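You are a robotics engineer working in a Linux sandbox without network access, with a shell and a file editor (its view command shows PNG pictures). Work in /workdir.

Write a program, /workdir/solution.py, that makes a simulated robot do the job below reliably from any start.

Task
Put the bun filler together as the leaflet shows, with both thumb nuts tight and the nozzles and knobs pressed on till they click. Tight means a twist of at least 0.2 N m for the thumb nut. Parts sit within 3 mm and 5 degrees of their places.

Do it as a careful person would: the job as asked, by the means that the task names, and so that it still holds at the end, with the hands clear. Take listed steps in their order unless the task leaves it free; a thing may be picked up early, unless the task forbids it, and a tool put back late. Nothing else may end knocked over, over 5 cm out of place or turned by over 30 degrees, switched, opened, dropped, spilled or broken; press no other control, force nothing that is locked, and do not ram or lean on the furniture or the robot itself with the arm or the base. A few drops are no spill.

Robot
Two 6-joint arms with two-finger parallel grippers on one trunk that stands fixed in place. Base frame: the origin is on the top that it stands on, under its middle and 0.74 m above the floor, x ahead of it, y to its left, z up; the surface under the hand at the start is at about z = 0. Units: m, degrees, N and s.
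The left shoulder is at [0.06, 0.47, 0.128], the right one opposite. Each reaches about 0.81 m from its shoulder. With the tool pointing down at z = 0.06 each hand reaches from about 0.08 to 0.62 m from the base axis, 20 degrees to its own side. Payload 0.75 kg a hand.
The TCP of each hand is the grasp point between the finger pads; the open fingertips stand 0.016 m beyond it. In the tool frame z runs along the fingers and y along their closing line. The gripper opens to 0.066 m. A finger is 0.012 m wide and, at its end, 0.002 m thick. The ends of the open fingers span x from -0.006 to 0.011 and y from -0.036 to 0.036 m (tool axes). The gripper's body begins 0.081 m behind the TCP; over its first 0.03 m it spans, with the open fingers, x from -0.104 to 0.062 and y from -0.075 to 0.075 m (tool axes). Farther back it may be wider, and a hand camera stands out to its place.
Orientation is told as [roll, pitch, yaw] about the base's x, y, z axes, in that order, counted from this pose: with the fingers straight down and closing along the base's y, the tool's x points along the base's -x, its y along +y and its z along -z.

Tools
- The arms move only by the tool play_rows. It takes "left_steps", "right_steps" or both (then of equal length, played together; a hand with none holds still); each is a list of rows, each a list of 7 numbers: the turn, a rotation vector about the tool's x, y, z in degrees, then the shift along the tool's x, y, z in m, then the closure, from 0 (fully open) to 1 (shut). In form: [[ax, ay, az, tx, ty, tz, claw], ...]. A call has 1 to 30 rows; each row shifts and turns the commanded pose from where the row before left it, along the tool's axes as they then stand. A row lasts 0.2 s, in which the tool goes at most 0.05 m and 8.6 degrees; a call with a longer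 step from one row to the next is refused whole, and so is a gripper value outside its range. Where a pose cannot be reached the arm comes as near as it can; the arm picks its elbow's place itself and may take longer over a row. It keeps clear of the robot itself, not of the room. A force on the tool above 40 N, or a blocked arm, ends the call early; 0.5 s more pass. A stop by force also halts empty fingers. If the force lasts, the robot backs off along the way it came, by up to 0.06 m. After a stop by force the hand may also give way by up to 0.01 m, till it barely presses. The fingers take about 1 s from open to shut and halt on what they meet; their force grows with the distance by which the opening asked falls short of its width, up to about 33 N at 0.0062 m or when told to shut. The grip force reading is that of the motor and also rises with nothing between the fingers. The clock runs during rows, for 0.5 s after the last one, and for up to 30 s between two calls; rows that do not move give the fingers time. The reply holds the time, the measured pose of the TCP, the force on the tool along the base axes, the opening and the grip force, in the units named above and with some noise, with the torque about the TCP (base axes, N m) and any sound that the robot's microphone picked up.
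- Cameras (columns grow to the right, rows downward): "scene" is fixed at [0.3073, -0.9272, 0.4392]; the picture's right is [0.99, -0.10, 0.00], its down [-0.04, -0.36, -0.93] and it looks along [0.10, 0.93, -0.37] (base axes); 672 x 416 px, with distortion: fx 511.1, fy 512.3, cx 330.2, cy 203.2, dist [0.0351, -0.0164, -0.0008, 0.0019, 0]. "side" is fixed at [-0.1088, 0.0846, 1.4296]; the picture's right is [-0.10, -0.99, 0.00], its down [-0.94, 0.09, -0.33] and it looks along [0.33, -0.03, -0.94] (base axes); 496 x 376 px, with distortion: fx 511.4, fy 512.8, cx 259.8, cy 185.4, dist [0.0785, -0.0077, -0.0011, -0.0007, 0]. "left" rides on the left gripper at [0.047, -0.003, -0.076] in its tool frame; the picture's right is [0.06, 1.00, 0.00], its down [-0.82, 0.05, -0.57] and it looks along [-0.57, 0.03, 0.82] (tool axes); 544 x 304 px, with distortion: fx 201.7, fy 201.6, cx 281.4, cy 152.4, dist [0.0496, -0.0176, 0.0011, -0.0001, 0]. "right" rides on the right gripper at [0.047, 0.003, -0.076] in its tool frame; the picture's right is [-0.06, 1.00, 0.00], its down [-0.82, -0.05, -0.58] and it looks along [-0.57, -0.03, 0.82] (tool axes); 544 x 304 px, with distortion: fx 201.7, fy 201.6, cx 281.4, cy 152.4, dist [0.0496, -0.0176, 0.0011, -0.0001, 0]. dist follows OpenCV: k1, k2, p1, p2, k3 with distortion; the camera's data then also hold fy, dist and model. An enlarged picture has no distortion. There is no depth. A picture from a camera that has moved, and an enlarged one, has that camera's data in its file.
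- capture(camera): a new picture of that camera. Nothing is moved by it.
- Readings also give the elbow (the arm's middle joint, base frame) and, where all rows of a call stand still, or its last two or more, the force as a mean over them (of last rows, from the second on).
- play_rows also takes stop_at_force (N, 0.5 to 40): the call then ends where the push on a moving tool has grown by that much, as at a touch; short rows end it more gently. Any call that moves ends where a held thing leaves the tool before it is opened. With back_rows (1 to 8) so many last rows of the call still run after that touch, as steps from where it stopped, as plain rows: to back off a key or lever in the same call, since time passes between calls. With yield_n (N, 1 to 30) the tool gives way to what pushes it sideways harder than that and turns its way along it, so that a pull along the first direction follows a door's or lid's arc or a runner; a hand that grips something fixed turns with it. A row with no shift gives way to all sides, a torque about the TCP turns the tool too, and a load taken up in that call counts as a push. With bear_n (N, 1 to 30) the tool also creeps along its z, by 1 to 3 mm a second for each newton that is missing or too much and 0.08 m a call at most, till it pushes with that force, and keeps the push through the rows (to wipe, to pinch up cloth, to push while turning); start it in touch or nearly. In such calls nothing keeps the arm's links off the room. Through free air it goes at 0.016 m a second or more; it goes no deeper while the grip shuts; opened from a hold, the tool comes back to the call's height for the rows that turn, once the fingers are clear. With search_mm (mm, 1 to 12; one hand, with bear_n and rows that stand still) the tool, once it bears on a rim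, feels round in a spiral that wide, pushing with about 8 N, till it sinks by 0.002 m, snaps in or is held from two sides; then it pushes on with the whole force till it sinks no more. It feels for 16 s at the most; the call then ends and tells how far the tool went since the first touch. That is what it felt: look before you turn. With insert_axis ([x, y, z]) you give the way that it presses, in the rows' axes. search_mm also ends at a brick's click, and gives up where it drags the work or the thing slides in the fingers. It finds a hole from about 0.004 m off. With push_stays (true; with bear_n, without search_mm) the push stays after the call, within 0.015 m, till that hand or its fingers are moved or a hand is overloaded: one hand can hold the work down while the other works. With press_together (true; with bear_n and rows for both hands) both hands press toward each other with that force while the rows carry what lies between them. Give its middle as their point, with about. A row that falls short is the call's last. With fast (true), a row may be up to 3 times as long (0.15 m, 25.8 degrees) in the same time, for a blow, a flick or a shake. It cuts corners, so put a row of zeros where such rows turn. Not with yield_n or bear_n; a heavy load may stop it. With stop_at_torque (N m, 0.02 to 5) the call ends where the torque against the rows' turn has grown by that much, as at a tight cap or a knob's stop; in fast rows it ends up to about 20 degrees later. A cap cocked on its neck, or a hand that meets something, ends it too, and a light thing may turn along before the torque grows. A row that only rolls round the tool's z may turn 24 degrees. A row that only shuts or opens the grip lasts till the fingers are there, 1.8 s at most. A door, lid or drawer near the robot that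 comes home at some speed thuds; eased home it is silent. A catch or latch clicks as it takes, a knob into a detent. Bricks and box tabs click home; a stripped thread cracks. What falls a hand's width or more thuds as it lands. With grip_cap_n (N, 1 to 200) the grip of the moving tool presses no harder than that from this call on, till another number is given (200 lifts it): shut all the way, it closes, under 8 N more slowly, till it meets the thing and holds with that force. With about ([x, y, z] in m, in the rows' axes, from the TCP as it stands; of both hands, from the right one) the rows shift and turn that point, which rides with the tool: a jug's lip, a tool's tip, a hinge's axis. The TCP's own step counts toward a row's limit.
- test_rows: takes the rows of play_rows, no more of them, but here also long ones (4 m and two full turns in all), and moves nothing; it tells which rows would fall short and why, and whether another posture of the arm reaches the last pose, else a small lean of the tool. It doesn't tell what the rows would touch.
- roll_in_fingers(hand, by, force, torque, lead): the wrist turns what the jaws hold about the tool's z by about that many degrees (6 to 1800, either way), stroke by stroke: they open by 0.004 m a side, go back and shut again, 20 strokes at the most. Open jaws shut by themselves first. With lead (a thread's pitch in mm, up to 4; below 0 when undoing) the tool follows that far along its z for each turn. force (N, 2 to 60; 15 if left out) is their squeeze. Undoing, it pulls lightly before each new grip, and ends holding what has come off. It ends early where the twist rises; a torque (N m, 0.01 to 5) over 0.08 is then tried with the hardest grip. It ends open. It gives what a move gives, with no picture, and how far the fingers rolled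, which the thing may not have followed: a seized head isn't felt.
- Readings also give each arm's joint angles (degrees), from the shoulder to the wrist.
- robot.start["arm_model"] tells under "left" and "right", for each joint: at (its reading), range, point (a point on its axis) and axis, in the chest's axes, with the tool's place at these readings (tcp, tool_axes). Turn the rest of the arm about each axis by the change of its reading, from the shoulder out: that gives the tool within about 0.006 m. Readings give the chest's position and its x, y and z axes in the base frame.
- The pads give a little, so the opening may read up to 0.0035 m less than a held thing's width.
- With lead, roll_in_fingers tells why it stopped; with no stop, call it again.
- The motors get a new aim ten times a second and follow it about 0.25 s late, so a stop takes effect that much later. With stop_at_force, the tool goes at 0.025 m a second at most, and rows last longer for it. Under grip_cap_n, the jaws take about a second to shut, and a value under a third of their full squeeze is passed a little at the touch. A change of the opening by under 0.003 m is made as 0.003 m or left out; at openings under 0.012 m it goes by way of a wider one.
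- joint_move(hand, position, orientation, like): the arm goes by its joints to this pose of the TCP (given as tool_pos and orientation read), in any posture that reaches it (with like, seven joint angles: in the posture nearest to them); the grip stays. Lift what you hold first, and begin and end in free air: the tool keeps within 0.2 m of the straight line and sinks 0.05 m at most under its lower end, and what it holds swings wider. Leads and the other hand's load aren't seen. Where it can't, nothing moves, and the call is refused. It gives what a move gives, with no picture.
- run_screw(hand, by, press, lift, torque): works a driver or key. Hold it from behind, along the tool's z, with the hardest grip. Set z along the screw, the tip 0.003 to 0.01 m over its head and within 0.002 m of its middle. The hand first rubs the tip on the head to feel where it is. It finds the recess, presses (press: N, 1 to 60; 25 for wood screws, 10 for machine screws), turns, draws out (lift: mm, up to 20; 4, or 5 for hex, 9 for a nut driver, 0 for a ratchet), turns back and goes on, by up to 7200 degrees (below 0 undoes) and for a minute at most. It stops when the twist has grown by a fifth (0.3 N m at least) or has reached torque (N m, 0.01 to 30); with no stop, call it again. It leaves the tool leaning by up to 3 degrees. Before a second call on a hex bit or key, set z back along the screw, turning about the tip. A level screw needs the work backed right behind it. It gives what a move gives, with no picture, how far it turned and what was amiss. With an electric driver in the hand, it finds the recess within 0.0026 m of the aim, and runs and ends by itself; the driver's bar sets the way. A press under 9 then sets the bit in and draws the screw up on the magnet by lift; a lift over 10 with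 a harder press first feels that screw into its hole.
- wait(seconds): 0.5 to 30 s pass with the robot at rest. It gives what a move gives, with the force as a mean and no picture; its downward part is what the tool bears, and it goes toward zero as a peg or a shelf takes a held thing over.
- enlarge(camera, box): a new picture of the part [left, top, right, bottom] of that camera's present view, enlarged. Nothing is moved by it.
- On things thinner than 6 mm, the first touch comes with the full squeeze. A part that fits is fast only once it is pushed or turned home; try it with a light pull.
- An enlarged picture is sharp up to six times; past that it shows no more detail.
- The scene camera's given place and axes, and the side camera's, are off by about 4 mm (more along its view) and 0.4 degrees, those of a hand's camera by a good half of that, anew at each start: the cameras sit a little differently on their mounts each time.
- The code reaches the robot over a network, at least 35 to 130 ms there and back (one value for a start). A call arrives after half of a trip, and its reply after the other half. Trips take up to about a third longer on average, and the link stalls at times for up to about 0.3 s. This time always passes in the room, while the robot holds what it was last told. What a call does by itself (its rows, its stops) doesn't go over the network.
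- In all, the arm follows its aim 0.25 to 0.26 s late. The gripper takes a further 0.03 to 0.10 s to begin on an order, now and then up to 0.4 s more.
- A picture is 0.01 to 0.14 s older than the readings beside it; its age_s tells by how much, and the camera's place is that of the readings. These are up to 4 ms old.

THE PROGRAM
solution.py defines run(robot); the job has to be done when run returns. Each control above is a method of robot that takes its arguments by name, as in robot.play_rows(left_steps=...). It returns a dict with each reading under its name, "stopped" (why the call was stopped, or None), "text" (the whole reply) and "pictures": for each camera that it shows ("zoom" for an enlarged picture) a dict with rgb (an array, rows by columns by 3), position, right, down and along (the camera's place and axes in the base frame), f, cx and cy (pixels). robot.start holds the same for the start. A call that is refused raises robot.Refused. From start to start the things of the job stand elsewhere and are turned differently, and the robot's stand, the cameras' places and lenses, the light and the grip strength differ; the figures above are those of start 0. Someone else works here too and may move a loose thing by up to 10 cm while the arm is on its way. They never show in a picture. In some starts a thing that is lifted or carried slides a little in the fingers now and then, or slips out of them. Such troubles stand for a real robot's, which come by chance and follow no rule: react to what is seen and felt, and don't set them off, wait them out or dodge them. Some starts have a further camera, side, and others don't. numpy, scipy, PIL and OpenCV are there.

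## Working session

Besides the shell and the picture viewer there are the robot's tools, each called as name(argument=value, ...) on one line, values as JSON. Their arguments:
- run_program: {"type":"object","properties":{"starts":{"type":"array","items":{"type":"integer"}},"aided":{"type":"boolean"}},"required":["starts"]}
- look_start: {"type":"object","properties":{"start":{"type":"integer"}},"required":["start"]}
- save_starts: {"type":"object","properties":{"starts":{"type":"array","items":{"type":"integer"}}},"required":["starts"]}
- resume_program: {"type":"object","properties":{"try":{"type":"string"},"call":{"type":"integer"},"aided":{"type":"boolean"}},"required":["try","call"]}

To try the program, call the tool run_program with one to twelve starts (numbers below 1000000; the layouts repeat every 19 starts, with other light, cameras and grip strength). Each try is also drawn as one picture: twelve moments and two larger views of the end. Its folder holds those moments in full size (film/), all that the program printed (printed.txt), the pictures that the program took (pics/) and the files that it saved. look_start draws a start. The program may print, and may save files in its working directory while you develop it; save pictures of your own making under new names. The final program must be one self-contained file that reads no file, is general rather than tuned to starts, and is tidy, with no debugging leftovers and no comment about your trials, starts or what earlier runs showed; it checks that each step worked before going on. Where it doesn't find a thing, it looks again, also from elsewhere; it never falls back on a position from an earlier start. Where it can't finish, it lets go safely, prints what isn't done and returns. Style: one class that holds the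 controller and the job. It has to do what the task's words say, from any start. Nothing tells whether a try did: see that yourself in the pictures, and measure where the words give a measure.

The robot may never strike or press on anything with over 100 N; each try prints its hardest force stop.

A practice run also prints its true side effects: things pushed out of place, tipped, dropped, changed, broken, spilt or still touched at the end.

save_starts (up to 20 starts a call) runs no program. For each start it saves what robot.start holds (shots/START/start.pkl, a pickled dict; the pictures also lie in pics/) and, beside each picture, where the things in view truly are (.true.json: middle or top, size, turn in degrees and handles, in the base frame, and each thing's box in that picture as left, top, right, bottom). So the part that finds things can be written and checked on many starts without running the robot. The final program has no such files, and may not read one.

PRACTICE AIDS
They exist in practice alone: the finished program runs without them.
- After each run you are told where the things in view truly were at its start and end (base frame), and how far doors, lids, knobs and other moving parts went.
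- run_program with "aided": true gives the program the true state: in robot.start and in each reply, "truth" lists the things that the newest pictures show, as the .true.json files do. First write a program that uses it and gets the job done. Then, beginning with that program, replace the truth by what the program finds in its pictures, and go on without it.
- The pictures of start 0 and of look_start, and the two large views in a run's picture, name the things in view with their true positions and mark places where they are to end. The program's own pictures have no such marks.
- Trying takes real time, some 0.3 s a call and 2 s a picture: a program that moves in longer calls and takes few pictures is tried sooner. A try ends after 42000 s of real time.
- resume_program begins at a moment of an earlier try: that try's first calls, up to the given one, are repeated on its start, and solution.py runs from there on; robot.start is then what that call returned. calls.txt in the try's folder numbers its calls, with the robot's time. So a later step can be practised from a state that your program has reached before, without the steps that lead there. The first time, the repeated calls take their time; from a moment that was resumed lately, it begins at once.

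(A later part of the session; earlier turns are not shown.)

run_program(starts=[1330,1331,1332,1333,1334,1335,1336,1337,1338,1339,1340,1341])

```text
start 1330: the program ran to its end; ended at 1686 s after 1328 calls; force stops 0; side effects: none; picture: runs/075_start1330/film.png
truly, at the start (base frame, m): filler base middle [0.404, 0.005, 0.076], turned -90.0 degrees; inlet valve middle [0.282, 0.111, 0.011], turned -2.0 degrees; outlet valve middle [0.475, -0.188, 0.011], turned 172.0 degrees; pump barrel middle [0.193, 0.233, 0.035], turned -137.0 degrees; piston middle [0.638, -0.284, 0.044], turned 81.0 degrees; rod guide middle [0.469, -0.263, 0.008], turned 119.0 degrees; inlet valve middle [0.323, -0.285, 0.011], turned 68.0 degrees; outlet valve middle [0.444, -0.332, 0.011], turned -169.0 degrees; pump barrel middle [0.245, 0.395, 0.035], turned -36.0 degrees; piston middle [0.156, -0.262, 0.044], turned -156.0 degrees; rod guide middle [0.513, -0.074, 0.008], turned -97.0 degrees; clamp plate middle [0.17, 0.075, 0.005], turned 67.0 degrees; push bar middle [0.381, 0.266, 0.007], turned -153.0 degrees; hopper lid middle [0.585, 0.338, 0.018], turned 109.0 degrees; thumb nut middle [0.34, -0.228, 0.011], turned 26.0 degrees; nozzle middle [0.169, -0.168, 0.018], turned 114.0 degrees
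truly, at the end (base frame, m): filler base middle [0.404, 0.005, 0.076], turned -90.0 degrees; inlet valve middle [0.421, -0.083, 0.047], turned -32.0 degrees; outlet valve middle [0.366, -0.082, 0.047], turned 124.0 degrees; pump barrel middle [0.421, -0.029, 0.071], turned -165.0 degrees; piston middle [0.421, -0.083, 0.108], turned 108.0 degrees; rod guide middle [0.421, -0.029, 0.108], turned 165.0 degrees; inlet valve middle [0.421, -0.028, 0.047], turned 64.0 degrees; outlet valve middle [0.365, -0.029, 0.047], turned -125.0 degrees; pump barrel middle [0.421, -0.082, 0.071], turned -75.0 degrees; piston middle [0.421, -0.029, 0.108], turned -170.0 degrees; rod guide middle [0.421, -0.083, 0.108], turned -86.0 degrees; clamp plate middle [0.422, -0.056, 0.048], turned 91.0 degrees; push bar middle [0.421, -0.056, 0.135], turned 91.0 degrees; hopper lid middle [0.408, 0.116, 0.161], turned 78.0 degrees; thumb nut middle [0.421, 0.03, 0.063], turned 74.0 degrees; nozzle middle [0.365, -0.083, 0.071], turned -146.0 degrees
Setback: the inlet valve is not where it was
Setback: the barrel has shifted too far in the fingers
The bun filler is put together.

start 1331: the program ran to its end; ended at 1984 s after 1397 calls; force stops 0; side effects: none; picture: runs/075_start1331/film.png
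truly, at the start (base frame, m): filler base middle [0.348, 0.02, 0.076], turned -90.0 degrees; inlet valve middle [0.078, 0.018, 0.011], turned 62.0 degrees; outlet valve middle [0.233, -0.157, 0.011], turned -95.0 degrees; pump barrel middle [0.468, 0.396, 0.035], turned -179.0 degrees; piston middle [0.447, -0.284, 0.044], turned -8.0 degrees; rod guide middle [0.098, -0.147, 0.008], turned -172.0 degrees; inlet valve middle [0.332, -0.217, 0.011], turned -8.0 degrees; outlet valve middle [0.459, -0.119, 0.011], turned 118.0 degrees; pump barrel middle [0.312, 0.318, 0.035], turned -24.0 degrees; piston middle [0.449, 0.033, 0.044], turned -173.0 degrees; rod guide middle [0.059, -0.079, 0.008], turned -20.0 degrees; clamp plate middle [0.211, 0.349, 0.005], turned 92.0 degrees; push bar middle [0.395, 0.283, 0.007], turned -76.0 degrees; hopper lid middle [0.589, 0.316, 0.018], turned -136.0 degrees; thumb nut middle [0.341, -0.307, 0.011], turned -43.0 degrees; nozzle middle [0.164, -0.216, 0.018], turned 174.0 degrees
truly, at the end (base frame, m): filler base middle [0.348, 0.02, 0.076], turned -90.0 degrees; inlet valve middle [0.365, -0.067, 0.047], turned -18.0 degrees; outlet valve middle [0.309, -0.013, 0.047], turned -125.0 degrees; pump barrel middle [0.364, -0.067, 0.071], turned 121.0 degrees; piston middle [0.364, -0.013, 0.108], turned 23.0 degrees; rod guide middle [0.364, -0.014, 0.108], turned 171.0 degrees; inlet valve middle [0.365, -0.013, 0.047], turned 4.0 degrees; outlet valve middle [0.309, -0.067, 0.047], turned 134.0 degrees; pump barrel middle [0.364, -0.013, 0.071], turned -53.0 degrees; piston middle [0.364, -0.067, 0.108], turned 173.0 degrees; rod guide middle [0.364, -0.067, 0.108], turned -72.0 degrees; clamp plate middle [0.364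, -0.039, 0.048], turned 90.0 degrees; push bar middle [0.364, -0.041, 0.135], turned -89.0 degrees; hopper lid middle [0.352, 0.131, 0.161], turned -166.0 degrees; thumb nut middle [0.365, -0.125, 0.063], turned -9.0 degrees; nozzle middle [0.308, -0.013, 0.07], turned -128.0 degrees
Setback: the thumb nut is not between the fingers
Setback: the knob is not where it was
The bun filler is put together.

start 1332: the program ran to its end; ended at 1656 s after 1226 calls; force stops 0; side effects: none; picture: runs/075_start1332/film.png
truly, at the start (base frame, m): filler base middle [0.444, -0.091, 0.076], turned 84.0 degrees; inlet valve middle [0.361, 0.19, 0.011], turned -115.0 degrees; outlet valve middle [0.227, -0.109, 0.011], turned -44.0 degrees; pump barrel middle [0.322, -0.034, 0.035], turned 90.0 degrees; piston middle [0.378, -0.299, 0.044], turned -159.0 degrees; rod guide middle [0.153, -0.201, 0.008], turned 134.0 degrees; inlet valve middle [0.316, -0.152, 0.011], turned -35.0 degrees; outlet valve middle [0.433, -0.369, 0.011], turned -27.0 degrees; pump barrel middle [0.14, 0.161, 0.035], turned 97.0 degrees; piston middle [0.267, -0.182, 0.044], turned 15.0 degrees; rod guide middle [0.552, -0.323, 0.008], turned 123.0 degrees; clamp plate middle [0.225, 0.343, 0.005], turned -46.0 degrees; push bar middle [0.436, 0.22, 0.007], turned 98.0 degrees; hopper lid middle [0.558, 0.269, 0.018], turned -29.0 degrees; thumb nut middle [0.285, -0.393, 0.011], turned -58.0 degrees; nozzle middle [0.122, -0.311, 0.018], turned -147.0 degrees
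truly, at the end (base frame, m): filler base middle [0.444, -0.09, 0.076], turned 84.0 degrees; inlet valve middle [0.435, -0.002, 0.047], turned -120.0 degrees; outlet valve middle [0.491, -0.008, 0.047], turned -17.0 degrees; pump barrel middle [0.429, -0.055, 0.071], turned 89.0 degrees; piston middle [0.429, -0.055, 0.108], turned -135.0 degrees; rod guide middle [0.429, -0.056, 0.108], turned 114.0 degrees; inlet valve middle [0.43, -0.055, 0.047], turned -100.0 degrees; outlet valve middle [0.486, -0.062, 0.047], turned -17.0 degrees; pump barrel middle [0.435, -0.002, 0.071], turned 122.0 degrees; piston middle [0.435, -0.002, 0.108], turned -21.0 degrees; rod guide middle [0.434, -0.002, 0.108], turned 177.0 degrees; clamp plate middle [0.432, -0.029, 0.048], turned -96.0 degrees; push bar middle [0.432, -0.029, 0.135], turned 84.0 degrees; hopper lid middle [0.426, -0.202, 0.161], turned -125.0 degrees; thumb nut middle [0.424, -0.113, 0.063], turned -160.0 degrees; nozzle middle [0.491, -0.008, 0.07], turned 71.0 degrees
Setback: the outlet valve is not where it was
The bun filler is put together.

start 1333: the program ran to its end; ended at 1642 s after 1196 calls; force stops 0; side effects: none; picture: runs/075_start1333/film.png
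truly, at the start (base frame, m): filler base middle [0.397, -0.03, 0.076], turned -90.0 degrees; inlet valve middle [0.223, -0.129, 0.011], turned -15.0 degrees; outlet valve middle [0.502, -0.176, 0.011], turned -11.0 degrees; pump barrel middle [0.399, 0.182, 0.035], turned 104.0 degrees; piston middle [0.507, -0.045, 0.044], turned -97.0 degrees; rod guide middle [0.23, -0.391, 0.008], turned -113.0 degrees; inlet valve middle [0.251, -0.2, 0.011], turned -144.0 degrees; outlet valve middle [0.24, 0.138, 0.011], turned 126.0 degrees; pump barrel middle [0.339, 0.258, 0.035], turned 80.0 degrees; piston middle [0.487, -0.255, 0.044], turned 12.0 degrees; rod guide middle [0.404, -0.245, 0.008], turned -90.0 degrees; clamp plate middle [0.129, 0.265, 0.005], turned 46.0 degrees; push bar middle [0.437, 0.275, 0.007], turned -148.0 degrees; hopper lid middle [0.606, 0.331, 0.018], turned 118.0 degrees; thumb nut middle [0.281, -0.08, 0.011], turned -3.0 degrees; nozzle middle [0.169, -0.205, 0.018], turned 171.0 degrees
truly, at the end (base frame, m): filler base middle [0.397, -0.03, 0.076], turned -90.0 degrees; inlet valve middle [0.415, -0.063, 0.047], turned -31.0 degrees; outlet valve middle [0.359, -0.063, 0.047], turned -27.0 degrees; pump barrel middle [0.415, -0.117, 0.071], turned 74.0 degrees; piston middle [0.415, -0.117, 0.108], turned -100.0 degrees; rod guide middle [0.414, -0.117, 0.108], turned -98.0 degrees; inlet valve middle [0.415, -0.117, 0.047], turned -159.0 degrees; outlet valve middle [0.359, -0.117, 0.047], turned 81.0 degrees; pump barrel middle [0.414, -0.064, 0.071], turned 0.0 degrees; piston middle [0.414, -0.064, 0.108], turned 30.0 degrees; rod guide middle [0.414, -0.065, 0.108], turned -59.0 degrees; clamp plate middle [0.414,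 -0.091, 0.048], turned 90.0 degrees; push bar middle [0.415, -0.091, 0.135], turned 90.0 degrees; hopper lid middle [0.402, 0.081, 0.161], turned 88.0 degrees; thumb nut middle [0.415, -0.005, 0.063], turned 10.0 degrees; nozzle middle [0.358, -0.117, 0.07], turned -18.0 degrees
Setback: the barrel is not where it was
The bun filler is put together.

start 1334: the program ran to its end; ended at 1815 s after 1354 calls; force stops 0; side effects: none; picture: runs/075_start1334/film.png
truly, at the start (base frame, m): filler base middle [0.398, 0.17, 0.076], turned -90.0 degrees; inlet valve middle [0.138, 0.036, 0.011], turned -80.0 degrees; outlet valve middle [0.252, -0.135, 0.011], turned -113.0 degrees; pump barrel middle [0.27, 0.474, 0.035], turned 40.0 degrees; piston middle [0.472, -0.088, 0.044], turned 6.0 degrees; rod guide middle [0.539, -0.238, 0.008], turned -56.0 degrees; inlet valve middle [0.339, -0.119, 0.011], turned -47.0 degrees; outlet valve middle [0.429, -0.118, 0.011], turned 177.0 degrees; pump barrel middle [0.288, 0.351, 0.035], turned 100.0 degrees; piston middle [0.261, 0.12, 0.044], turned 55.0 degrees; rod guide middle [0.268, 0.235, 0.008], turned -153.0 degrees; clamp plate middle [0.135, 0.221, 0.005], turned 50.0 degrees; push bar middle [0.503, 0.449, 0.007], turned 110.0 degrees; hopper lid middle [0.636, 0.505, 0.018], turned -36.0 degrees; thumb nut middle [0.344, -0.21, 0.011], turned -94.0 degrees; nozzle middle [0.19, -0.046, 0.018], turned 134.0 degrees
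truly, at the end (base frame, m): filler base middle [0.396, 0.169, 0.076], turned -91.0 degrees; inlet valve middle [0.412, 0.136, 0.047], turned -100.0 degrees; pump barrel middle [0.413, 0.137, 0.071], turned -2.0 degrees; piston middle [0.411, 0.083, 0.108], turned 66.0 degrees; rod guide middle [0.411, 0.083, 0.108], turned -14.0 degrees; inlet valve middle [0.412, 0.082, 0.047], turned -15.0 degrees; outlet valve middle [0.356, 0.083, 0.047], turned -124.0 degrees; pump barrel middle [0.412, 0.083, 0.071], turned 3.0 degrees; piston middle [0.413, 0.137, 0.108], turned 76.0 degrees; rod guide middle [0.412, 0.137, 0.108], turned -153.0 degrees; clamp plate middle [0.412, 0.11, 0.048], turned 89.0 degrees; push bar middle [0.412, 0.111, 0.135], turned 89.0 degrees; hopper lid middle [0.402, 0.281, 0.161], turned -124.0 degrees; thumb nut middle [0.411, 0.024, 0.063], turned -100.0 degrees; nozzle middle [0.355, 0.083, 0.07], turned 12.0 degrees; thumb nut middle [0.413, 0.194, 0.063], turned 9.0 degrees
Setback: the left hand cannot turn freely
Setback: the lid is not between the fingers
The bun filler is put together.

start 1335: the program ran to its end; ended at 1677 s after 1199 calls; force stops 0; side effects: none; picture: runs/075_start1335/film.png
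truly, at the start (base frame, m): filler base middle [0.38, -0.033, 0.076], turned -94.0 degrees; inlet valve middle [0.154, 0.005, 0.011], turned -145.0 degrees; outlet valve middle [0.378, 0.269, 0.011], turned 176.0 degrees; pump barrel middle [0.268, 0.364, 0.035], turned -159.0 degrees; piston middle [0.48, -0.294, 0.044], turned 78.0 degrees; rod guide middle [0.497, -0.156, 0.008], turned 106.0 degrees; inlet valve middle [0.186, 0.052, 0.011], turned 104.0 degrees; outlet valve middle [0.256, 0.091, 0.011], turned 81.0 degrees; pump barrel middle [0.354, 0.196, 0.035], turned -122.0 degrees; piston middle [0.402, -0.389, 0.044], turned 156.0 degrees; rod guide middle [0.495, -0.418, 0.008], turned 90.0 degrees; clamp plate middle [0.142, 0.208, 0.005], turned -124.0 degrees; push bar middle [0.412, 0.349, 0.007], turned 78.0 degrees; hopper lid middle [0.617, 0.266, 0.018], turned 71.0 degrees; thumb nut middle [0.304, -0.37, 0.011], turned -21.0 degrees; nozzle middle [0.251, -0.194, 0.018], turned 25.0 degrees
truly, at the end (base frame, m): filler base middle [0.38, -0.033, 0.076], turned -94.0 degrees; inlet valve middle [0.395, -0.067, 0.047], turned -178.0 degrees; outlet valve middle [0.336, -0.117, 0.047], turned 114.0 degrees; pump barrel middle [0.396, -0.068, 0.071], turned 163.0 degrees; piston middle [0.392, -0.122, 0.108], turned 103.0 degrees; rod guide middle [0.396, -0.067, 0.108], turned 132.0 degrees; inlet valve middle [0.392, -0.121, 0.047], turned 100.0 degrees; outlet valve middle [0.339, -0.064, 0.047], turned 80.0 degrees; pump barrel middle [0.392, -0.121, 0.071], turned -70.0 degrees; rod guide middle [0.392, -0.122, 0.108], turned 132.0 degrees; clamp plate middle [0.394, -0.094, 0.048], turned -94.0 degrees; push bar middle [0.395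, -0.094, 0.135], turned 86.0 degrees; hopper lid middle [0.392, 0.08, 0.161], turned 37.0 degrees; thumb nut middle [0.388, -0.179, 0.063], turned 27.0 degrees; nozzle middle [0.339, -0.064, 0.07], turned -36.0 degrees; thumb nut middle [0.399, -0.009, 0.063], turned -67.0 degrees
The bun filler is put together.

start 1336: the program ran to its end; ended at 1653 s after 1242 calls; force stops 0; side effects: none; picture: runs/075_start1336/film.png
truly, at the start (base frame, m): filler base middle [0.408, 0.063, 0.076], turned -88.0 degrees; inlet valve middle [0.308, 0.159, 0.011], turned -166.0 degrees; outlet valve middle [0.25, 0.097, 0.011], turned -103.0 degrees; pump barrel middle [0.691, 0.32, 0.035], turned 154.0 degrees; piston middle [0.457, -0.249, 0.044], turned 101.0 degrees; rod guide middle [0.3, -0.029, 0.008], turned -100.0 degrees; inlet valve middle [0.234, 0.179, 0.011], turned -164.0 degrees; outlet valve middle [0.504, 0.077, 0.011], turned 103.0 degrees; pump barrel middle [0.421, 0.28, 0.035], turned -68.0 degrees; piston middle [0.105, -0.104, 0.044], turned -47.0 degrees; rod guide middle [0.4, -0.232, 0.008], turned 102.0 degrees; clamp plate middle [0.27, 0.414, 0.005], turned 67.0 degrees; push bar middle [0.528, 0.296, 0.007], turned -172.0 degrees; hopper lid middle [0.477, 0.406, 0.018], turned -153.0 degrees; thumb nut middle [0.254, -0.143, 0.011], turned -67.0 degrees; nozzle middle [0.584, -0.258, 0.018], turned 155.0 degrees
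truly, at the end (base frame, m): filler base middle [0.408, 0.063, 0.076], turned -88.0 degrees; inlet valve middle [0.429, -0.022, 0.047], turned -180.0 degrees; outlet valve middle [0.371, 0.029, 0.047], turned -100.0 degrees; pump barrel middle [0.428, -0.023, 0.071], turned 98.0 degrees; piston middle [0.428, -0.023, 0.108], turned 124.0 degrees; rod guide middle [0.426, 0.032, 0.108], turned -85.0 degrees; inlet valve middle [0.427, 0.031, 0.047], turned -120.0 degrees; pump barrel middle [0.426, 0.032, 0.071], turned -65.0 degrees; piston middle [0.426, 0.032, 0.108], turned 59.0 degrees; rod guide middle [0.428, -0.023, 0.108], turned 120.0 degrees; clamp plate middle [0.428, 0.005, 0.048], turned -88.0 degrees; push bar middle [0.427, 0.005, 0.135], turned 93.0 degrees; hopper lid middle [0.408, 0.176, 0.161], turned 180.0 degrees; thumb nut middle [0.431, -0.081, 0.063], turned -72.0 degrees; nozzle middle [0.372, -0.025, 0.07], turned 22.0 degrees; thumb nut middle [0.424, 0.089, 0.063], turned -118.0 degrees
Setback: the inlet valve is not where it was
The bun filler is put together.

start 1337: the program ran to its end; ended at 1848 s after 1322 calls; force stops 0; side effects: none; picture: runs/075_start1337/film.png
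truly, at the start (base frame, m): filler base middle [0.366, -0.009, 0.076], turned -87.0 degrees; inlet valve middle [0.485, 0.109, 0.011], turned 51.0 degrees; outlet valve middle [0.494, 0.154, 0.011], turned 61.0 degrees; pump barrel middle [0.164, 0.005, 0.035], turned -72.0 degrees; piston middle [0.256, -0.175, 0.044], turned -114.0 degrees; rod guide middle [0.477, -0.404, 0.008], turned -159.0 degrees; inlet valve middle [0.327, -0.221, 0.011], turned 8.0 degrees; outlet valve middle [0.155, 0.123, 0.011], turned 133.0 degrees; pump barrel middle [0.452, 0.427, 0.035], turned 97.0 degrees; piston middle [0.211, -0.233, 0.044], turned -167.0 degrees; rod guide middle [0.304, -0.363, 0.008], turned -134.0 degrees; clamp plate middle [0.217, 0.28, 0.005], turned 22.0 degrees; push bar middle [0.39, 0.257, 0.007], turned 146.0 degrees; hopper lid middle [0.548, 0.313, 0.018], turned -38.0 degrees; thumb nut middle [0.124, -0.258, 0.011], turned -112.0 degrees; nozzle middle [0.138, -0.161, 0.018], turned 142.0 degrees
truly, at the end (base frame, m): filler base middle [0.366, -0.009, 0.076], turned -87.0 degrees; inlet valve middle [0.388, -0.095, 0.047], turned -22.0 degrees; outlet valve middle [0.332, -0.098, 0.047], turned -44.0 degrees; pump barrel middle [0.384, -0.042, 0.071], turned -146.0 degrees; piston middle [0.387, -0.096, 0.108], turned -126.0 degrees; rod guide middle [0.384, -0.042, 0.108], turned -110.0 degrees; inlet valve middle [0.385, -0.041, 0.047], turned 26.0 degrees; outlet valve middle [0.329, -0.044, 0.047], turned 152.0 degrees; pump barrel middle [0.387, -0.096, 0.071], turned 11.0 degrees; piston middle [0.384, -0.042, 0.108], turned 180.0 degrees; rod guide middle [0.388, -0.096, 0.108], turned -117.0 degrees; clamp plate middle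 [0.387, -0.069, 0.048], turned -87.0 degrees; push bar middle [0.386, -0.069, 0.135], turned 94.0 degrees; hopper lid middle [0.364, 0.104, 0.161], turned -50.0 degrees; thumb nut middle [0.382, 0.017, 0.063], turned -105.0 degrees; nozzle middle [0.331, -0.098, 0.071], turned 32.0 degrees
Setback: the right hand does not get to its place
Setback: the nozzle is not where it was
The bun filler is put together.

start 1338: the program ran to its end; ended at 1678 s after 1192 calls; force stops 0; side effects: none; picture: runs/075_start1338/film.png
truly, at the start (base frame, m): filler base middle [0.379, -0.04, 0.076], turned -89.0 degrees; inlet valve middle [0.492, 0.069, 0.011], turned -17.0 degrees; outlet valve middle [0.201, -0.121, 0.011], turned 171.0 degrees; pump barrel middle [0.512, 0.365, 0.035], turned -136.0 degrees; piston middle [0.483, -0.286, 0.044], turned 58.0 degrees; rod guide middle [0.251, -0.056, 0.008], turned -27.0 degrees; inlet valve middle [0.322, 0.217, 0.011], turned 60.0 degrees; outlet valve middle [0.254, 0.054, 0.011], turned 158.0 degrees; pump barrel middle [0.367, 0.378, 0.035], turned 77.0 degrees; piston middle [0.62, -0.378, 0.044], turned -43.0 degrees; rod guide middle [0.12, -0.156, 0.008], turned -126.0 degrees; clamp plate middle [0.192, 0.289, 0.005], turned 67.0 degrees; push bar middle [0.442, 0.217, 0.007], turned 128.0 degrees; hopper lid middle [0.606, 0.205, 0.018], turned -113.0 degrees; thumb nut middle [0.297, -0.459, 0.011], turned 20.0 degrees; nozzle middle [0.401, -0.272, 0.018], turned -41.0 degrees
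truly, at the end (base frame, m): filler base middle [0.379, -0.04, 0.076], turned -89.0 degrees; inlet valve middle [0.397, -0.126, 0.047], turned -92.0 degrees; outlet valve middle [0.34, -0.074, 0.047], turned 142.0 degrees; pump barrel middle [0.397, -0.128, 0.071], turned 149.0 degrees; piston middle [0.396, -0.073, 0.108], turned 75.0 degrees; rod guide middle [0.397, -0.128, 0.108], turned -33.0 degrees; inlet valve middle [0.397, -0.073, 0.047], turned -26.0 degrees; outlet valve middle [0.341, -0.128, 0.047], turned 144.0 degrees; pump barrel middle [0.396, -0.073, 0.071], turned -12.0 degrees; piston middle [0.397, -0.127, 0.108], turned -10.0 degrees; rod guide middle [0.396, -0.073, 0.108], turned -139.0 degrees; clamp plate middle [0.397, -0.101, 0.048], turned 91.0 degrees; push bar middle [0.397, -0.1, 0.135], turned 91.0 degrees; hopper lid middle [0.383, 0.072, 0.161], turned -125.0 degrees; thumb nut middle [0.396, -0.015, 0.063], turned 99.0 degrees; nozzle middle [0.339, -0.075, 0.071], turned -141.0 degrees
Setback: the barrel is not where it was
Setback: the thumb nut is not between the fingers
The bun filler is put together.

start 1339: the program ran to its end; ended at 1597 s after 1269 calls; force stops 0; side effects: none; picture: runs/075_start1339/film.png
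truly, at the start (base frame, m): filler base middle [0.394, 0.083, 0.076], turned -89.0 degrees; inlet valve middle [0.236, 0.073, 0.011], turned -97.0 degrees; outlet valve middle [0.293, -0.221, 0.011], turned 155.0 degrees; pump barrel middle [0.286, 0.32, 0.035], turned 15.0 degrees; piston middle [0.243, -0.022, 0.044], turned 33.0 degrees; rod guide middle [0.494, -0.162, 0.008], turned -110.0 degrees; inlet valve middle [0.506, 0.233, 0.011], turned -97.0 degrees; outlet valve middle [0.285, 0.054, 0.011], turned -119.0 degrees; pump barrel middle [0.341, 0.411, 0.035], turned 154.0 degrees; piston middle [0.219, -0.329, 0.044], turned -70.0 degrees; rod guide middle [0.259, -0.115, 0.008], turned -126.0 degrees; clamp plate middle [0.137, 0.224, 0.005], turned 44.0 degrees; push bar middle [0.415, 0.371, 0.007], turned -86.0 degrees; hopper lid middle [0.578, 0.336, 0.018], turned -72.0 degrees; thumb nut middle [0.188, -0.253, 0.011], turned -76.0 degrees; nozzle middle [0.447, -0.275, 0.018], turned -109.0 degrees
truly, at the end (base frame, m): filler base middle [0.394, 0.083, 0.076], turned -89.0 degrees; inlet valve middle [0.412, 0.051, 0.047], turned -80.0 degrees; outlet valve middle [0.357, -0.005, 0.047], turned 171.0 degrees; pump barrel middle [0.413, -0.003, 0.071], turned -29.0 degrees; piston middle [0.412, 0.052, 0.108], turned 59.0 degrees; rod guide middle [0.413, -0.003, 0.108], turned -93.0 degrees; inlet valve middle [0.413, -0.003, 0.047], turned -51.0 degrees; outlet valve middle [0.357, 0.049, 0.047], turned -117.0 degrees; pump barrel middle [0.412, 0.051, 0.071], turned 124.0 degrees; piston middle [0.413, -0.003, 0.108], turned -25.0 degrees; rod guide middle [0.412, 0.052, 0.108], turned -93.0 degrees; clamp plate middle [0.414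, 0.024, 0.048], turned 91.0 degrees; push bar middle [0.412, 0.024, 0.135], turned -88.0 degrees; hopper lid middle [0.399, 0.195, 0.161], turned -86.0 degrees; nozzle middle [0.356, 0.05, 0.07], turned -72.0 degrees; thumb nut middle [0.414, -0.062, 0.063], turned -69.0 degrees
Setback: the push bar is not where it was
The bun filler is put together.

start 1340: the program ran to its end; ended at 1819 s after 1319 calls; force stops 0; side effects: none; picture: runs/075_start1340/film.png
truly, at the start (base frame, m): filler base middle [0.411, 0.035, 0.076], turned -91.0 degrees; inlet valve middle [0.398, 0.427, 0.011], turned -73.0 degrees; outlet valve middle [0.241, -0.051, 0.011], turned -150.0 degrees; pump barrel middle [0.354, 0.274, 0.035], turned -34.0 degrees; piston middle [0.254, -0.163, 0.044], turned -89.0 degrees; rod guide middle [0.364, -0.236, 0.008], turned -61.0 degrees; inlet valve middle [0.276, -0.219, 0.011], turned 147.0 degrees; outlet valve middle [0.221, 0.214, 0.011], turned 153.0 degrees; pump barrel middle [0.501, 0.299, 0.035], turned -175.0 degrees; piston middle [0.207, -0.242, 0.044], turned 44.0 degrees; rod guide middle [0.29, 0.043, 0.008], turned -83.0 degrees; clamp plate middle [0.245, 0.368, 0.005], turned 71.0 degrees; push bar middle [0.442, 0.318, 0.007], turned -91.0 degrees; hopper lid middle [0.633, 0.384, 0.018], turned 144.0 degrees; thumb nut middle [0.282, 0.188, 0.011], turned 45.0 degrees; nozzle middle [0.591, -0.212, 0.018], turned 21.0 degrees
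truly, at the end (base frame, m): filler base middle [0.411, 0.035, 0.076], turned -91.0 degrees; inlet valve middle [0.427, 0.002, 0.047], turned -119.0 degrees; outlet valve middle [0.37, -0.051, 0.047], turned -121.0 degrees; pump barrel middle [0.427, 0.002, 0.071], turned -50.0 degrees; piston middle [0.427, 0.002, 0.108], turned -89.0 degrees; rod guide middle [0.425, -0.053, 0.108], turned -43.0 degrees; inlet valve middle [0.425, -0.053, 0.047], turned 131.0 degrees; outlet valve middle [0.371, 0.003, 0.047], turned 152.0 degrees; pump barrel middle [0.425, -0.052, 0.071], turned 107.0 degrees; piston middle [0.425, -0.052, 0.108], turned 30.0 degrees; rod guide middle [0.427, 0.001, 0.108], turned -69.0 degrees; clamp plate middle [0.427, -0.025, 0.048], turned -91.0 degrees; push bar middle [0.425, -0.026, 0.135], turned -92.0 degrees; hopper lid middle [0.417, 0.147, 0.161], turned 113.0 degrees; thumb nut middle [0.425, -0.11, 0.063], turned 3.0 degrees; nozzle middle [0.369, -0.051, 0.071], turned 44.0 degrees
Setback: the push bar has shifted too far in the fingers
The bun filler is put together.

start 1341: the program ran to its end; ended at 1694 s after 1258 calls; force stops 0; side effects: none; picture: runs/075_start1341/film.png
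truly, at the start (base frame, m): filler base middle [0.348, 0.02, 0.076], turned -90.0 degrees; inlet valve middle [0.192, 0.071, 0.011], turned 22.0 degrees; outlet valve middle [0.11, 0.016, 0.011], turned 6.0 degrees; pump barrel middle [0.308, 0.264, 0.035], turned -34.0 degrees; piston middle [0.392, -0.257, 0.044], turned -138.0 degrees; rod guide middle [0.419, -0.362, 0.008], turned 1.0 degrees; inlet valve middle [0.24, -0.031, 0.011], turned -48.0 degrees; outlet valve middle [0.451, -0.151, 0.011], turned 55.0 degrees; pump barrel middle [0.403, 0.383, 0.035], turned 115.0 degrees; piston middle [0.149, -0.307, 0.044], turned 67.0 degrees; rod guide middle [0.148, -0.153, 0.008], turned -108.0 degrees; clamp plate middle [0.227, 0.271, 0.005], turned -93.0 degrees; push bar middle [0.122, 0.152, 0.007], turned 84.0 degrees; hopper lid middle [0.532, 0.273, 0.018], turned -11.0 degrees; thumb nut middle [0.26, -0.222, 0.011], turned 135.0 degrees; nozzle middle [0.456, 0.07, 0.018], turned -87.0 degrees
truly, at the end (base frame, m): filler base middle [0.348, 0.02, 0.076], turned -90.0 degrees; pump barrel middle [0.364, -0.067, 0.071], turned -50.0 degrees; piston middle [0.365, -0.013, 0.108], turned -109.0 degrees; rod guide middle [0.364, -0.067, 0.108], turned 45.0 degrees; inlet valve middle [0.365, -0.014, 0.047], turned -46.0 degrees; outlet valve middle [0.308, -0.014, 0.047], turned 55.0 degrees; pump barrel middle [0.365, -0.013, 0.071], turned 73.0 degrees; piston middle [0.364, -0.068, 0.108], turned 82.0 degrees; rod guide middle [0.365, -0.013, 0.108], turned -124.0 degrees; clamp plate middle [0.365, -0.04, 0.048], turned -90.0 degrees; push bar middle [0.365, -0.04, 0.135], turned 89.0 degrees; hopper lid middle [0.352, 0.132, 0.161],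 turned -41.0 degrees; thumb nut middle [0.365, 0.045, 0.063], turned 171.0 degrees; nozzle middle [0.307, -0.067, 0.071], turned 115.0 degrees; thumb nut middle [0.365, -0.125, 0.063], turned 45.0 degrees; nozzle middle [0.307, -0.012, 0.071], turned -8.0 degrees
Setback: the barrel is not where it was
The bun filler is put together.
```

```bash
cd /workdir && cp solution.py dev/final_075.py && cat /tmp/endcrop.py | head -40; python /tmp/endcrop.py /tmp/ends.png runs/075_start133{0,1,2,3,4,5} && python /tmp/endcrop.py /tmp/ends2.png runs/075_start133{6,7,8,9} runs/075_start134{0,1}; ls runs/075_start1330 runs/075_start1330/film
```

```text
import sys,glob,json,re
import numpy as np, cv2
runs=sys.argv[2:]
tiles=[]
for r in runs:
    f=sorted(glob.glob(f'runs/{r}/film/*.png'))[-1]
    im=cv2.imread(f)
    # centre on the green plate
    hsv=cv2.cvtColor(im,cv2.COLOR_BGR2HSV)
    red=((hsv[...,0]<5)|(hsv[...,0]>175))&(hsv[...,1]>150)&(hsv[...,2]>70)
    g=(hsv[...,0]>55)&(hsv[...,0]<85)&(hsv[...,1]>110)&(hsv[...,2]>35)
    score=cv2.blur(g.astype(np.float32),(31,31))*cv2.blur(np.roll(red,40,0).astype(np.float32),(61,61))
    y,x=np.unravel_index(score.argmax(),score.shape)
    x=np.clip(x,70,im.shape[1]-70); y=np.clip(y-20,70,im.shape[0]-70)
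    t=cv2.resize(im[y-70:y+70,x-70:x+70],None,fx=3,fy=3,interpolation=cv2.INTER_CUBIC)
    t=(255*(t/255.)**0.75).astype(np.uint8)
    cv2.putText(t,r,(4,18),0,0.6,(0,255,255),2)
    tiles.append(t)
while len(tiles)%4: tiles.append(tiles[0]*0)
cv2.imwrite(sys.argv[1],np.vstack([np.hstack(tiles[i:i+4]) for i in range(0,len(tiles),4)]))
runs/075_start1330:
calls.txt
film
film.png
pics
printed.txt
solution.py

runs/075_start1330/film:
00_0s.png
01_64s.png
02_105s.png
03_183s.png
04_285s.png
05_393s.png
06_605s.png
07_785s.png
08_965s.png
09_1188s.png
10_1388s.png
11_1686s.png
Traceback (most recent call last):
  File "/tmp/endcrop.py", line 6, in <module>
    f=sorted(glob.glob(f'runs/{r}/film/*.png'))[-1]
      ~~~~~~~~~~~~~~~~~~~~~~~~~~~~~~~~~~~~~~~~~^^^^
IndexError: list index out of range
```

View /tmp/ends.png

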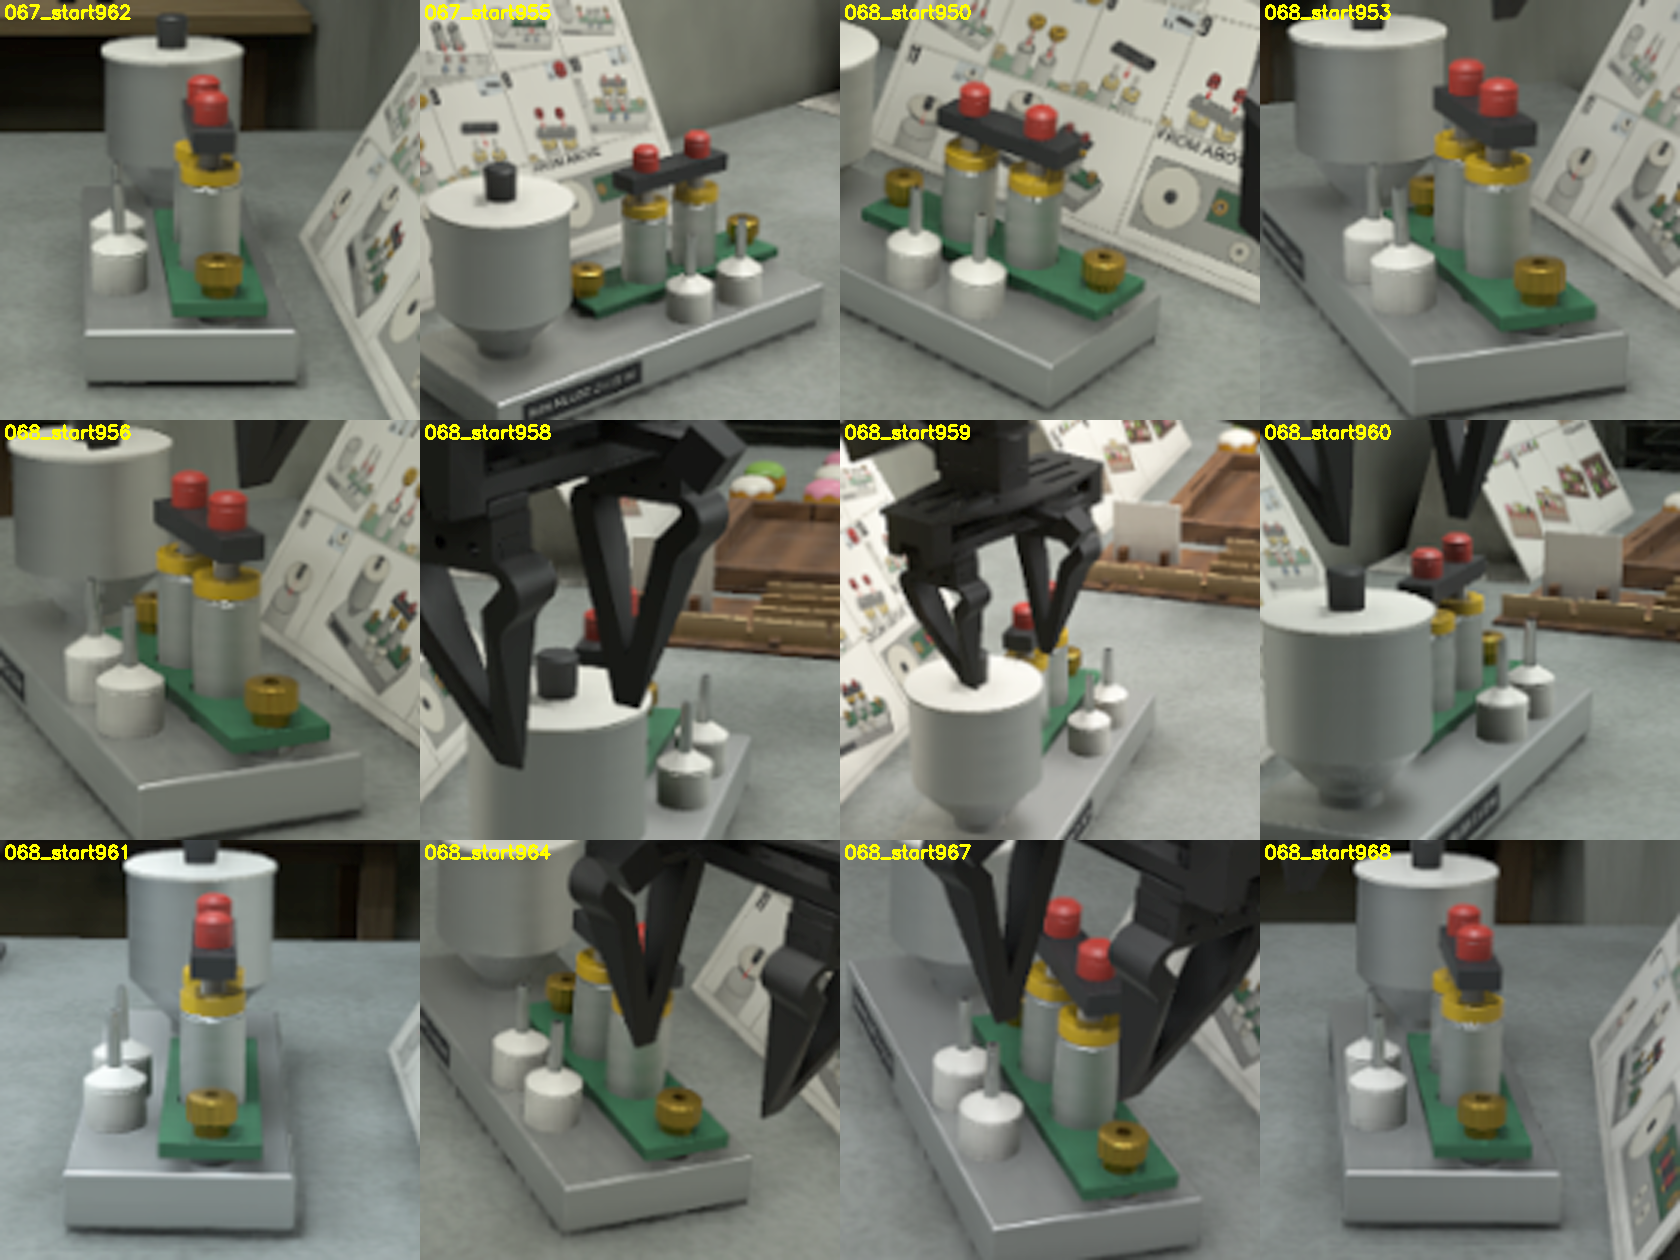

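View /tmp/ends2.png

```text
The path /tmp/ends2.png does not exist. Please provide a valid path.
```

```bash
cd /workdir && python /tmp/endcrop.py /tmp/ends075.png 075_start133{0,1,2,3,4,5,6,7,8,9} 075_start134{0,1}; for s in 1330 1331 1332 1333 1334 1335 1336 1337 1338 1339 1340 1341; do echo "$s clicks: $(grep -ci click runs/075_start$s/calls.txt)"; done; head -5 runs/075_start1330/calls.txt | cut -c1-300
```

```text
1330 clicks: 0
1331 clicks: 0
1332 clicks: 0
1333 clicks: 0
1334 clicks: 0
1335 clicks: 0
1336 clicks: 0
1337 clicks: 0
1338 clicks: 0
1339 clicks: 0
1340 clicks: 0
1341 clicks: 0
1 0.8 s play_rows
2 0.8 s enlarge
3 0.9 s enlarge
4 1.9 s play_rows
5 1.9 s enlarge
```

View /tmp/ends075.png

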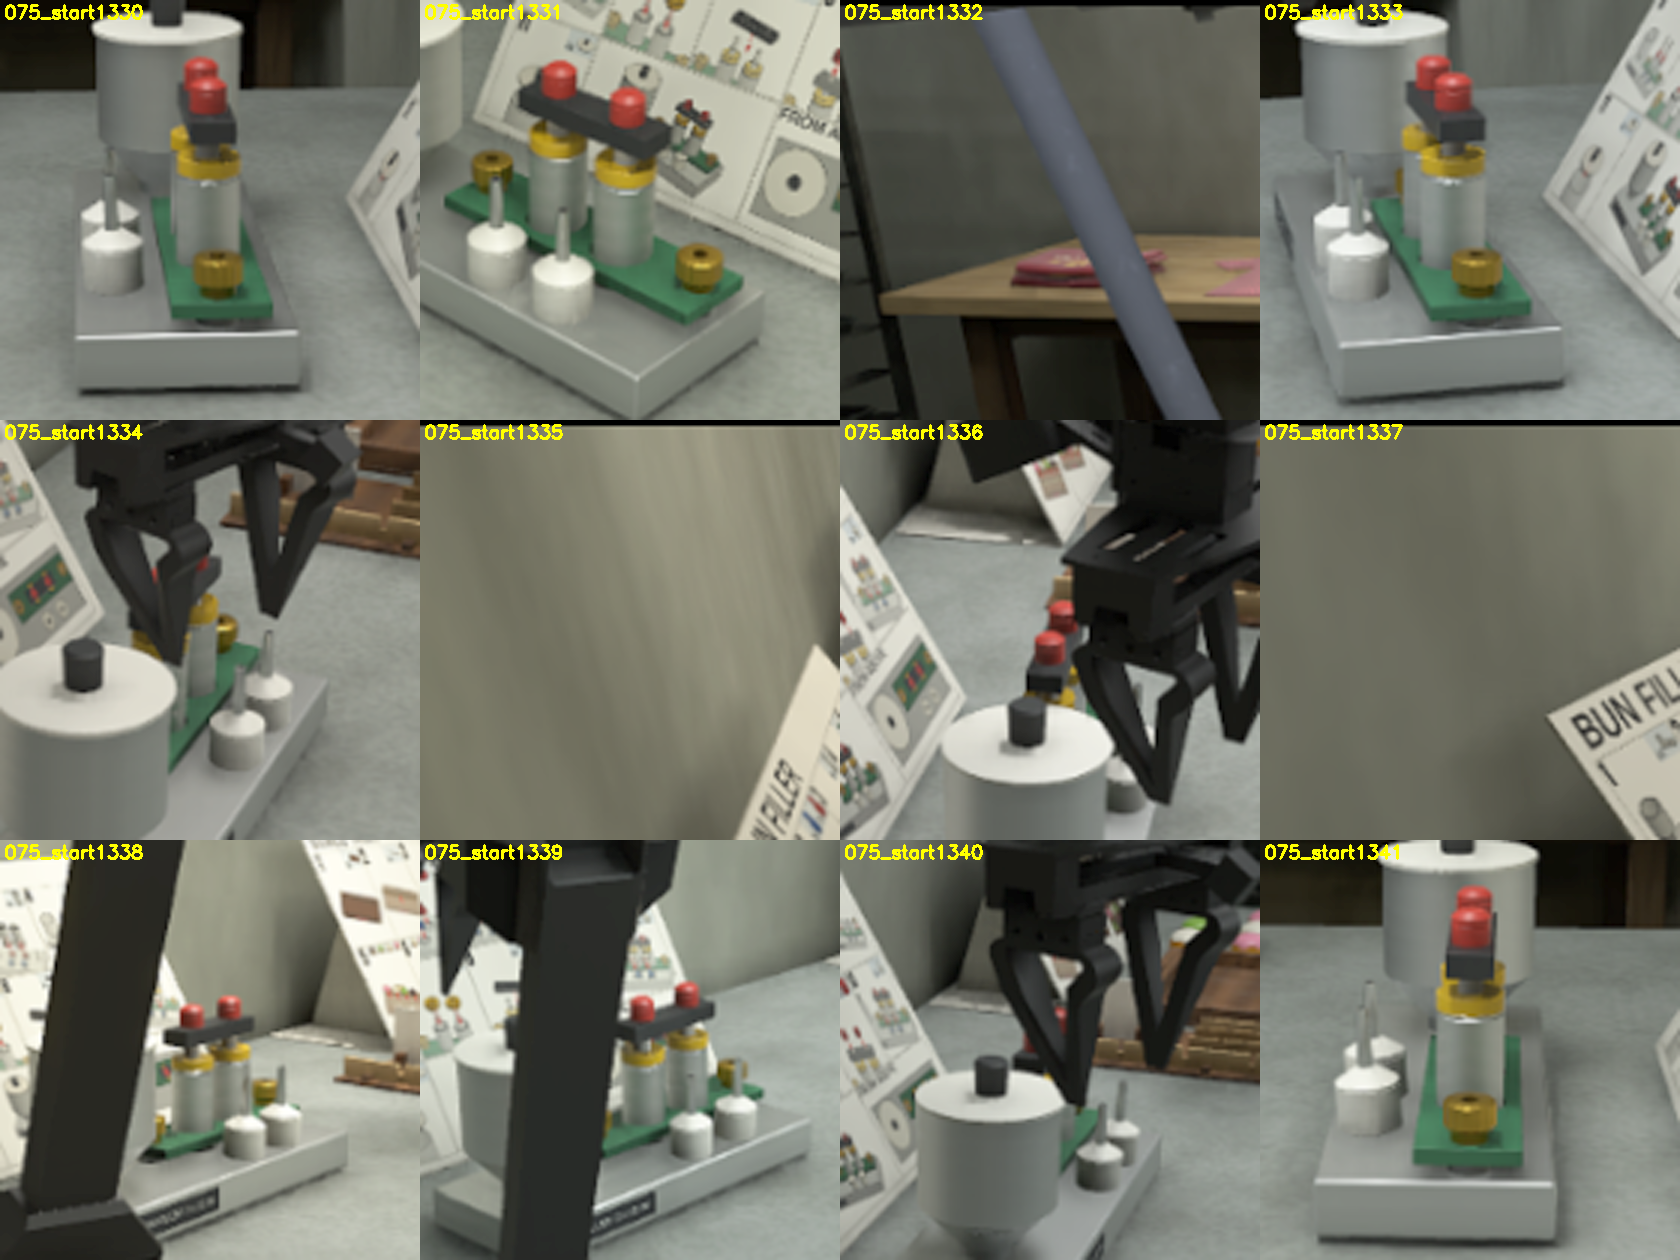

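```bash
cd /workdir && python - <<'E'
import cv2, glob, numpy as np
for s in (1332,1335,1337,1334,1336,1340):
    im=cv2.imread(f'runs/075_start{s}/film.png'); print(s, im.shape, len(glob.glob(f'runs/075_start{s}/pics/*.png')), sorted(glob.glob(f'runs/075_start{s}/pics/*.png'))[-4:])
E
```

```text
1332 (1000, 1280, 3) 257 ['runs/075_start1332/pics/984_zoom.png', 'runs/075_start1332/pics/988_zoom.png', 'runs/075_start1332/pics/990_zoom.png', 'runs/075_start1332/pics/991_zoom.png']
1335 (1000, 1280, 3) 270 ['runs/075_start1335/pics/985_zoom.png', 'runs/075_start1335/pics/989_zoom.png', 'runs/075_start1335/pics/992_zoom.png', 'runs/075_start1335/pics/993_zoom.png']
1337 (1000, 1280, 3) 285 ['runs/075_start1337/pics/988_zoom.png', 'runs/075_start1337/pics/992_zoom.png', 'runs/075_start1337/pics/994_zoom.png', 'runs/075_start1337/pics/995_zoom.png']
1334 (1000, 1280, 3) 276 ['runs/075_start1334/pics/967_zoom.png', 'runs/075_start1334/pics/972_zoom.png', 'runs/075_start1334/pics/974_zoom.png', 'runs/075_start1334/pics/975_zoom.png']
1336 (1000, 1280, 3) 249 ['runs/075_start1336/pics/992_zoom.png', 'runs/075_start1336/pics/996_zoom.png', 'runs/075_start1336/pics/998_zoom.png', 'runs/075_start1336/pics/999_zoom.png']
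1340 (1000, 1280, 3) 273 ['runs/075_start1340/pics/969_zoom.png', 'runs/075_start1340/pics/973_zoom.png', 'runs/075_start1340/pics/975_zoom.png', 'runs/075_start1340/pics/976_zoom.png']
```

View /workdir/runs/075_start1332/film.png

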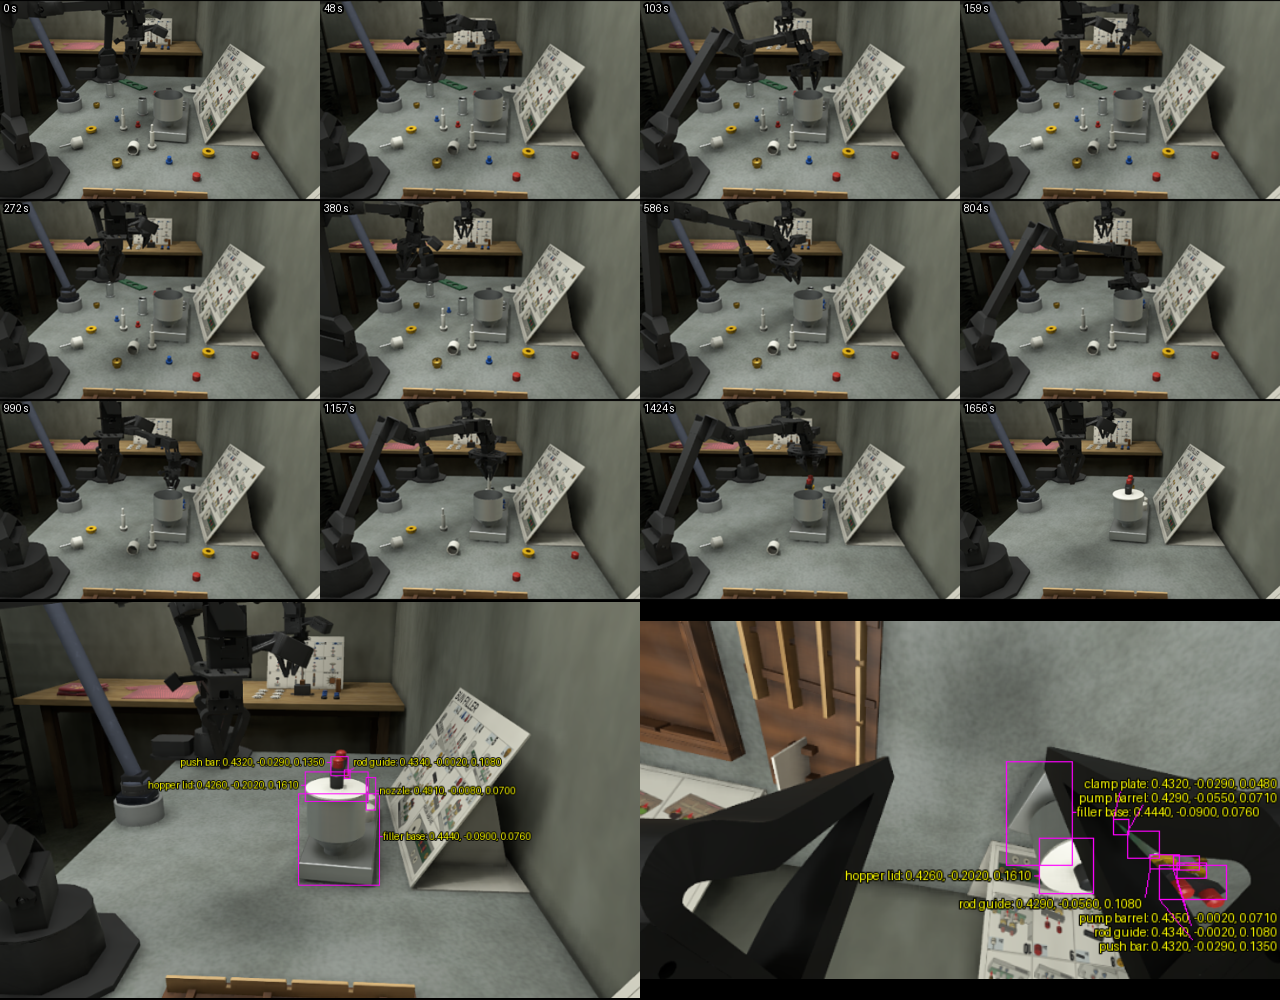

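```bash
cd /workdir && cat > /tmp/lastpics.py <<'E'
import cv2, glob, numpy as np, sys, os
rows=[]
for r in sys.argv[2:]:
    fs=sorted(glob.glob(f'runs/{r}/pics/*.png'), key=lambda f:int(os.path.basename(f).split('_')[0]))
    # pictures with the most white + red + green content among the last 26
    cand=[]
    for f in fs[-26:]:
        im=cv2.imread(f); hsv=cv2.cvtColor(im,cv2.COLOR_BGR2HSV)
        red=(((hsv[...,0]<5)|(hsv[...,0]>175))&(hsv[...,1]>150)&(hsv[...,2]>70)).mean()
        g=((hsv[...,0]>55)&(hsv[...,0]<85)&(hsv[...,1]>110)&(hsv[...,2]>35)).mean()
        cand.append((np.sqrt(red*g)+0.05*g,f))
    pick=sorted([f for _,f in sorted(cand)[::-1][:4]], key=lambda f:int(os.path.basename(f).split('_')[0]))
    row=[]
    for f in pick:
        im=cv2.imread(f); s=min(460/im.shape[1],280/im.shape[0]); im=cv2.resize(im,None,fx=s,fy=s,interpolation=cv2.INTER_AREA)
        t=np.zeros((280,460,3),np.uint8); t[:im.shape[0],:im.shape[1]]=im
        cv2.putText(t,r[-4:]+' '+os.path.basename(f),(4,18),0,0.55,(0,255,255),2); row.append(t)
    rows.append(np.hstack(row))
cv2.imwrite(sys.argv[1],np.vstack(rows))
E
python /tmp/lastpics.py /tmp/last075.png 075_start{1332,1335,1337,1334,1336,1340}
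```

```text
(no output)
```

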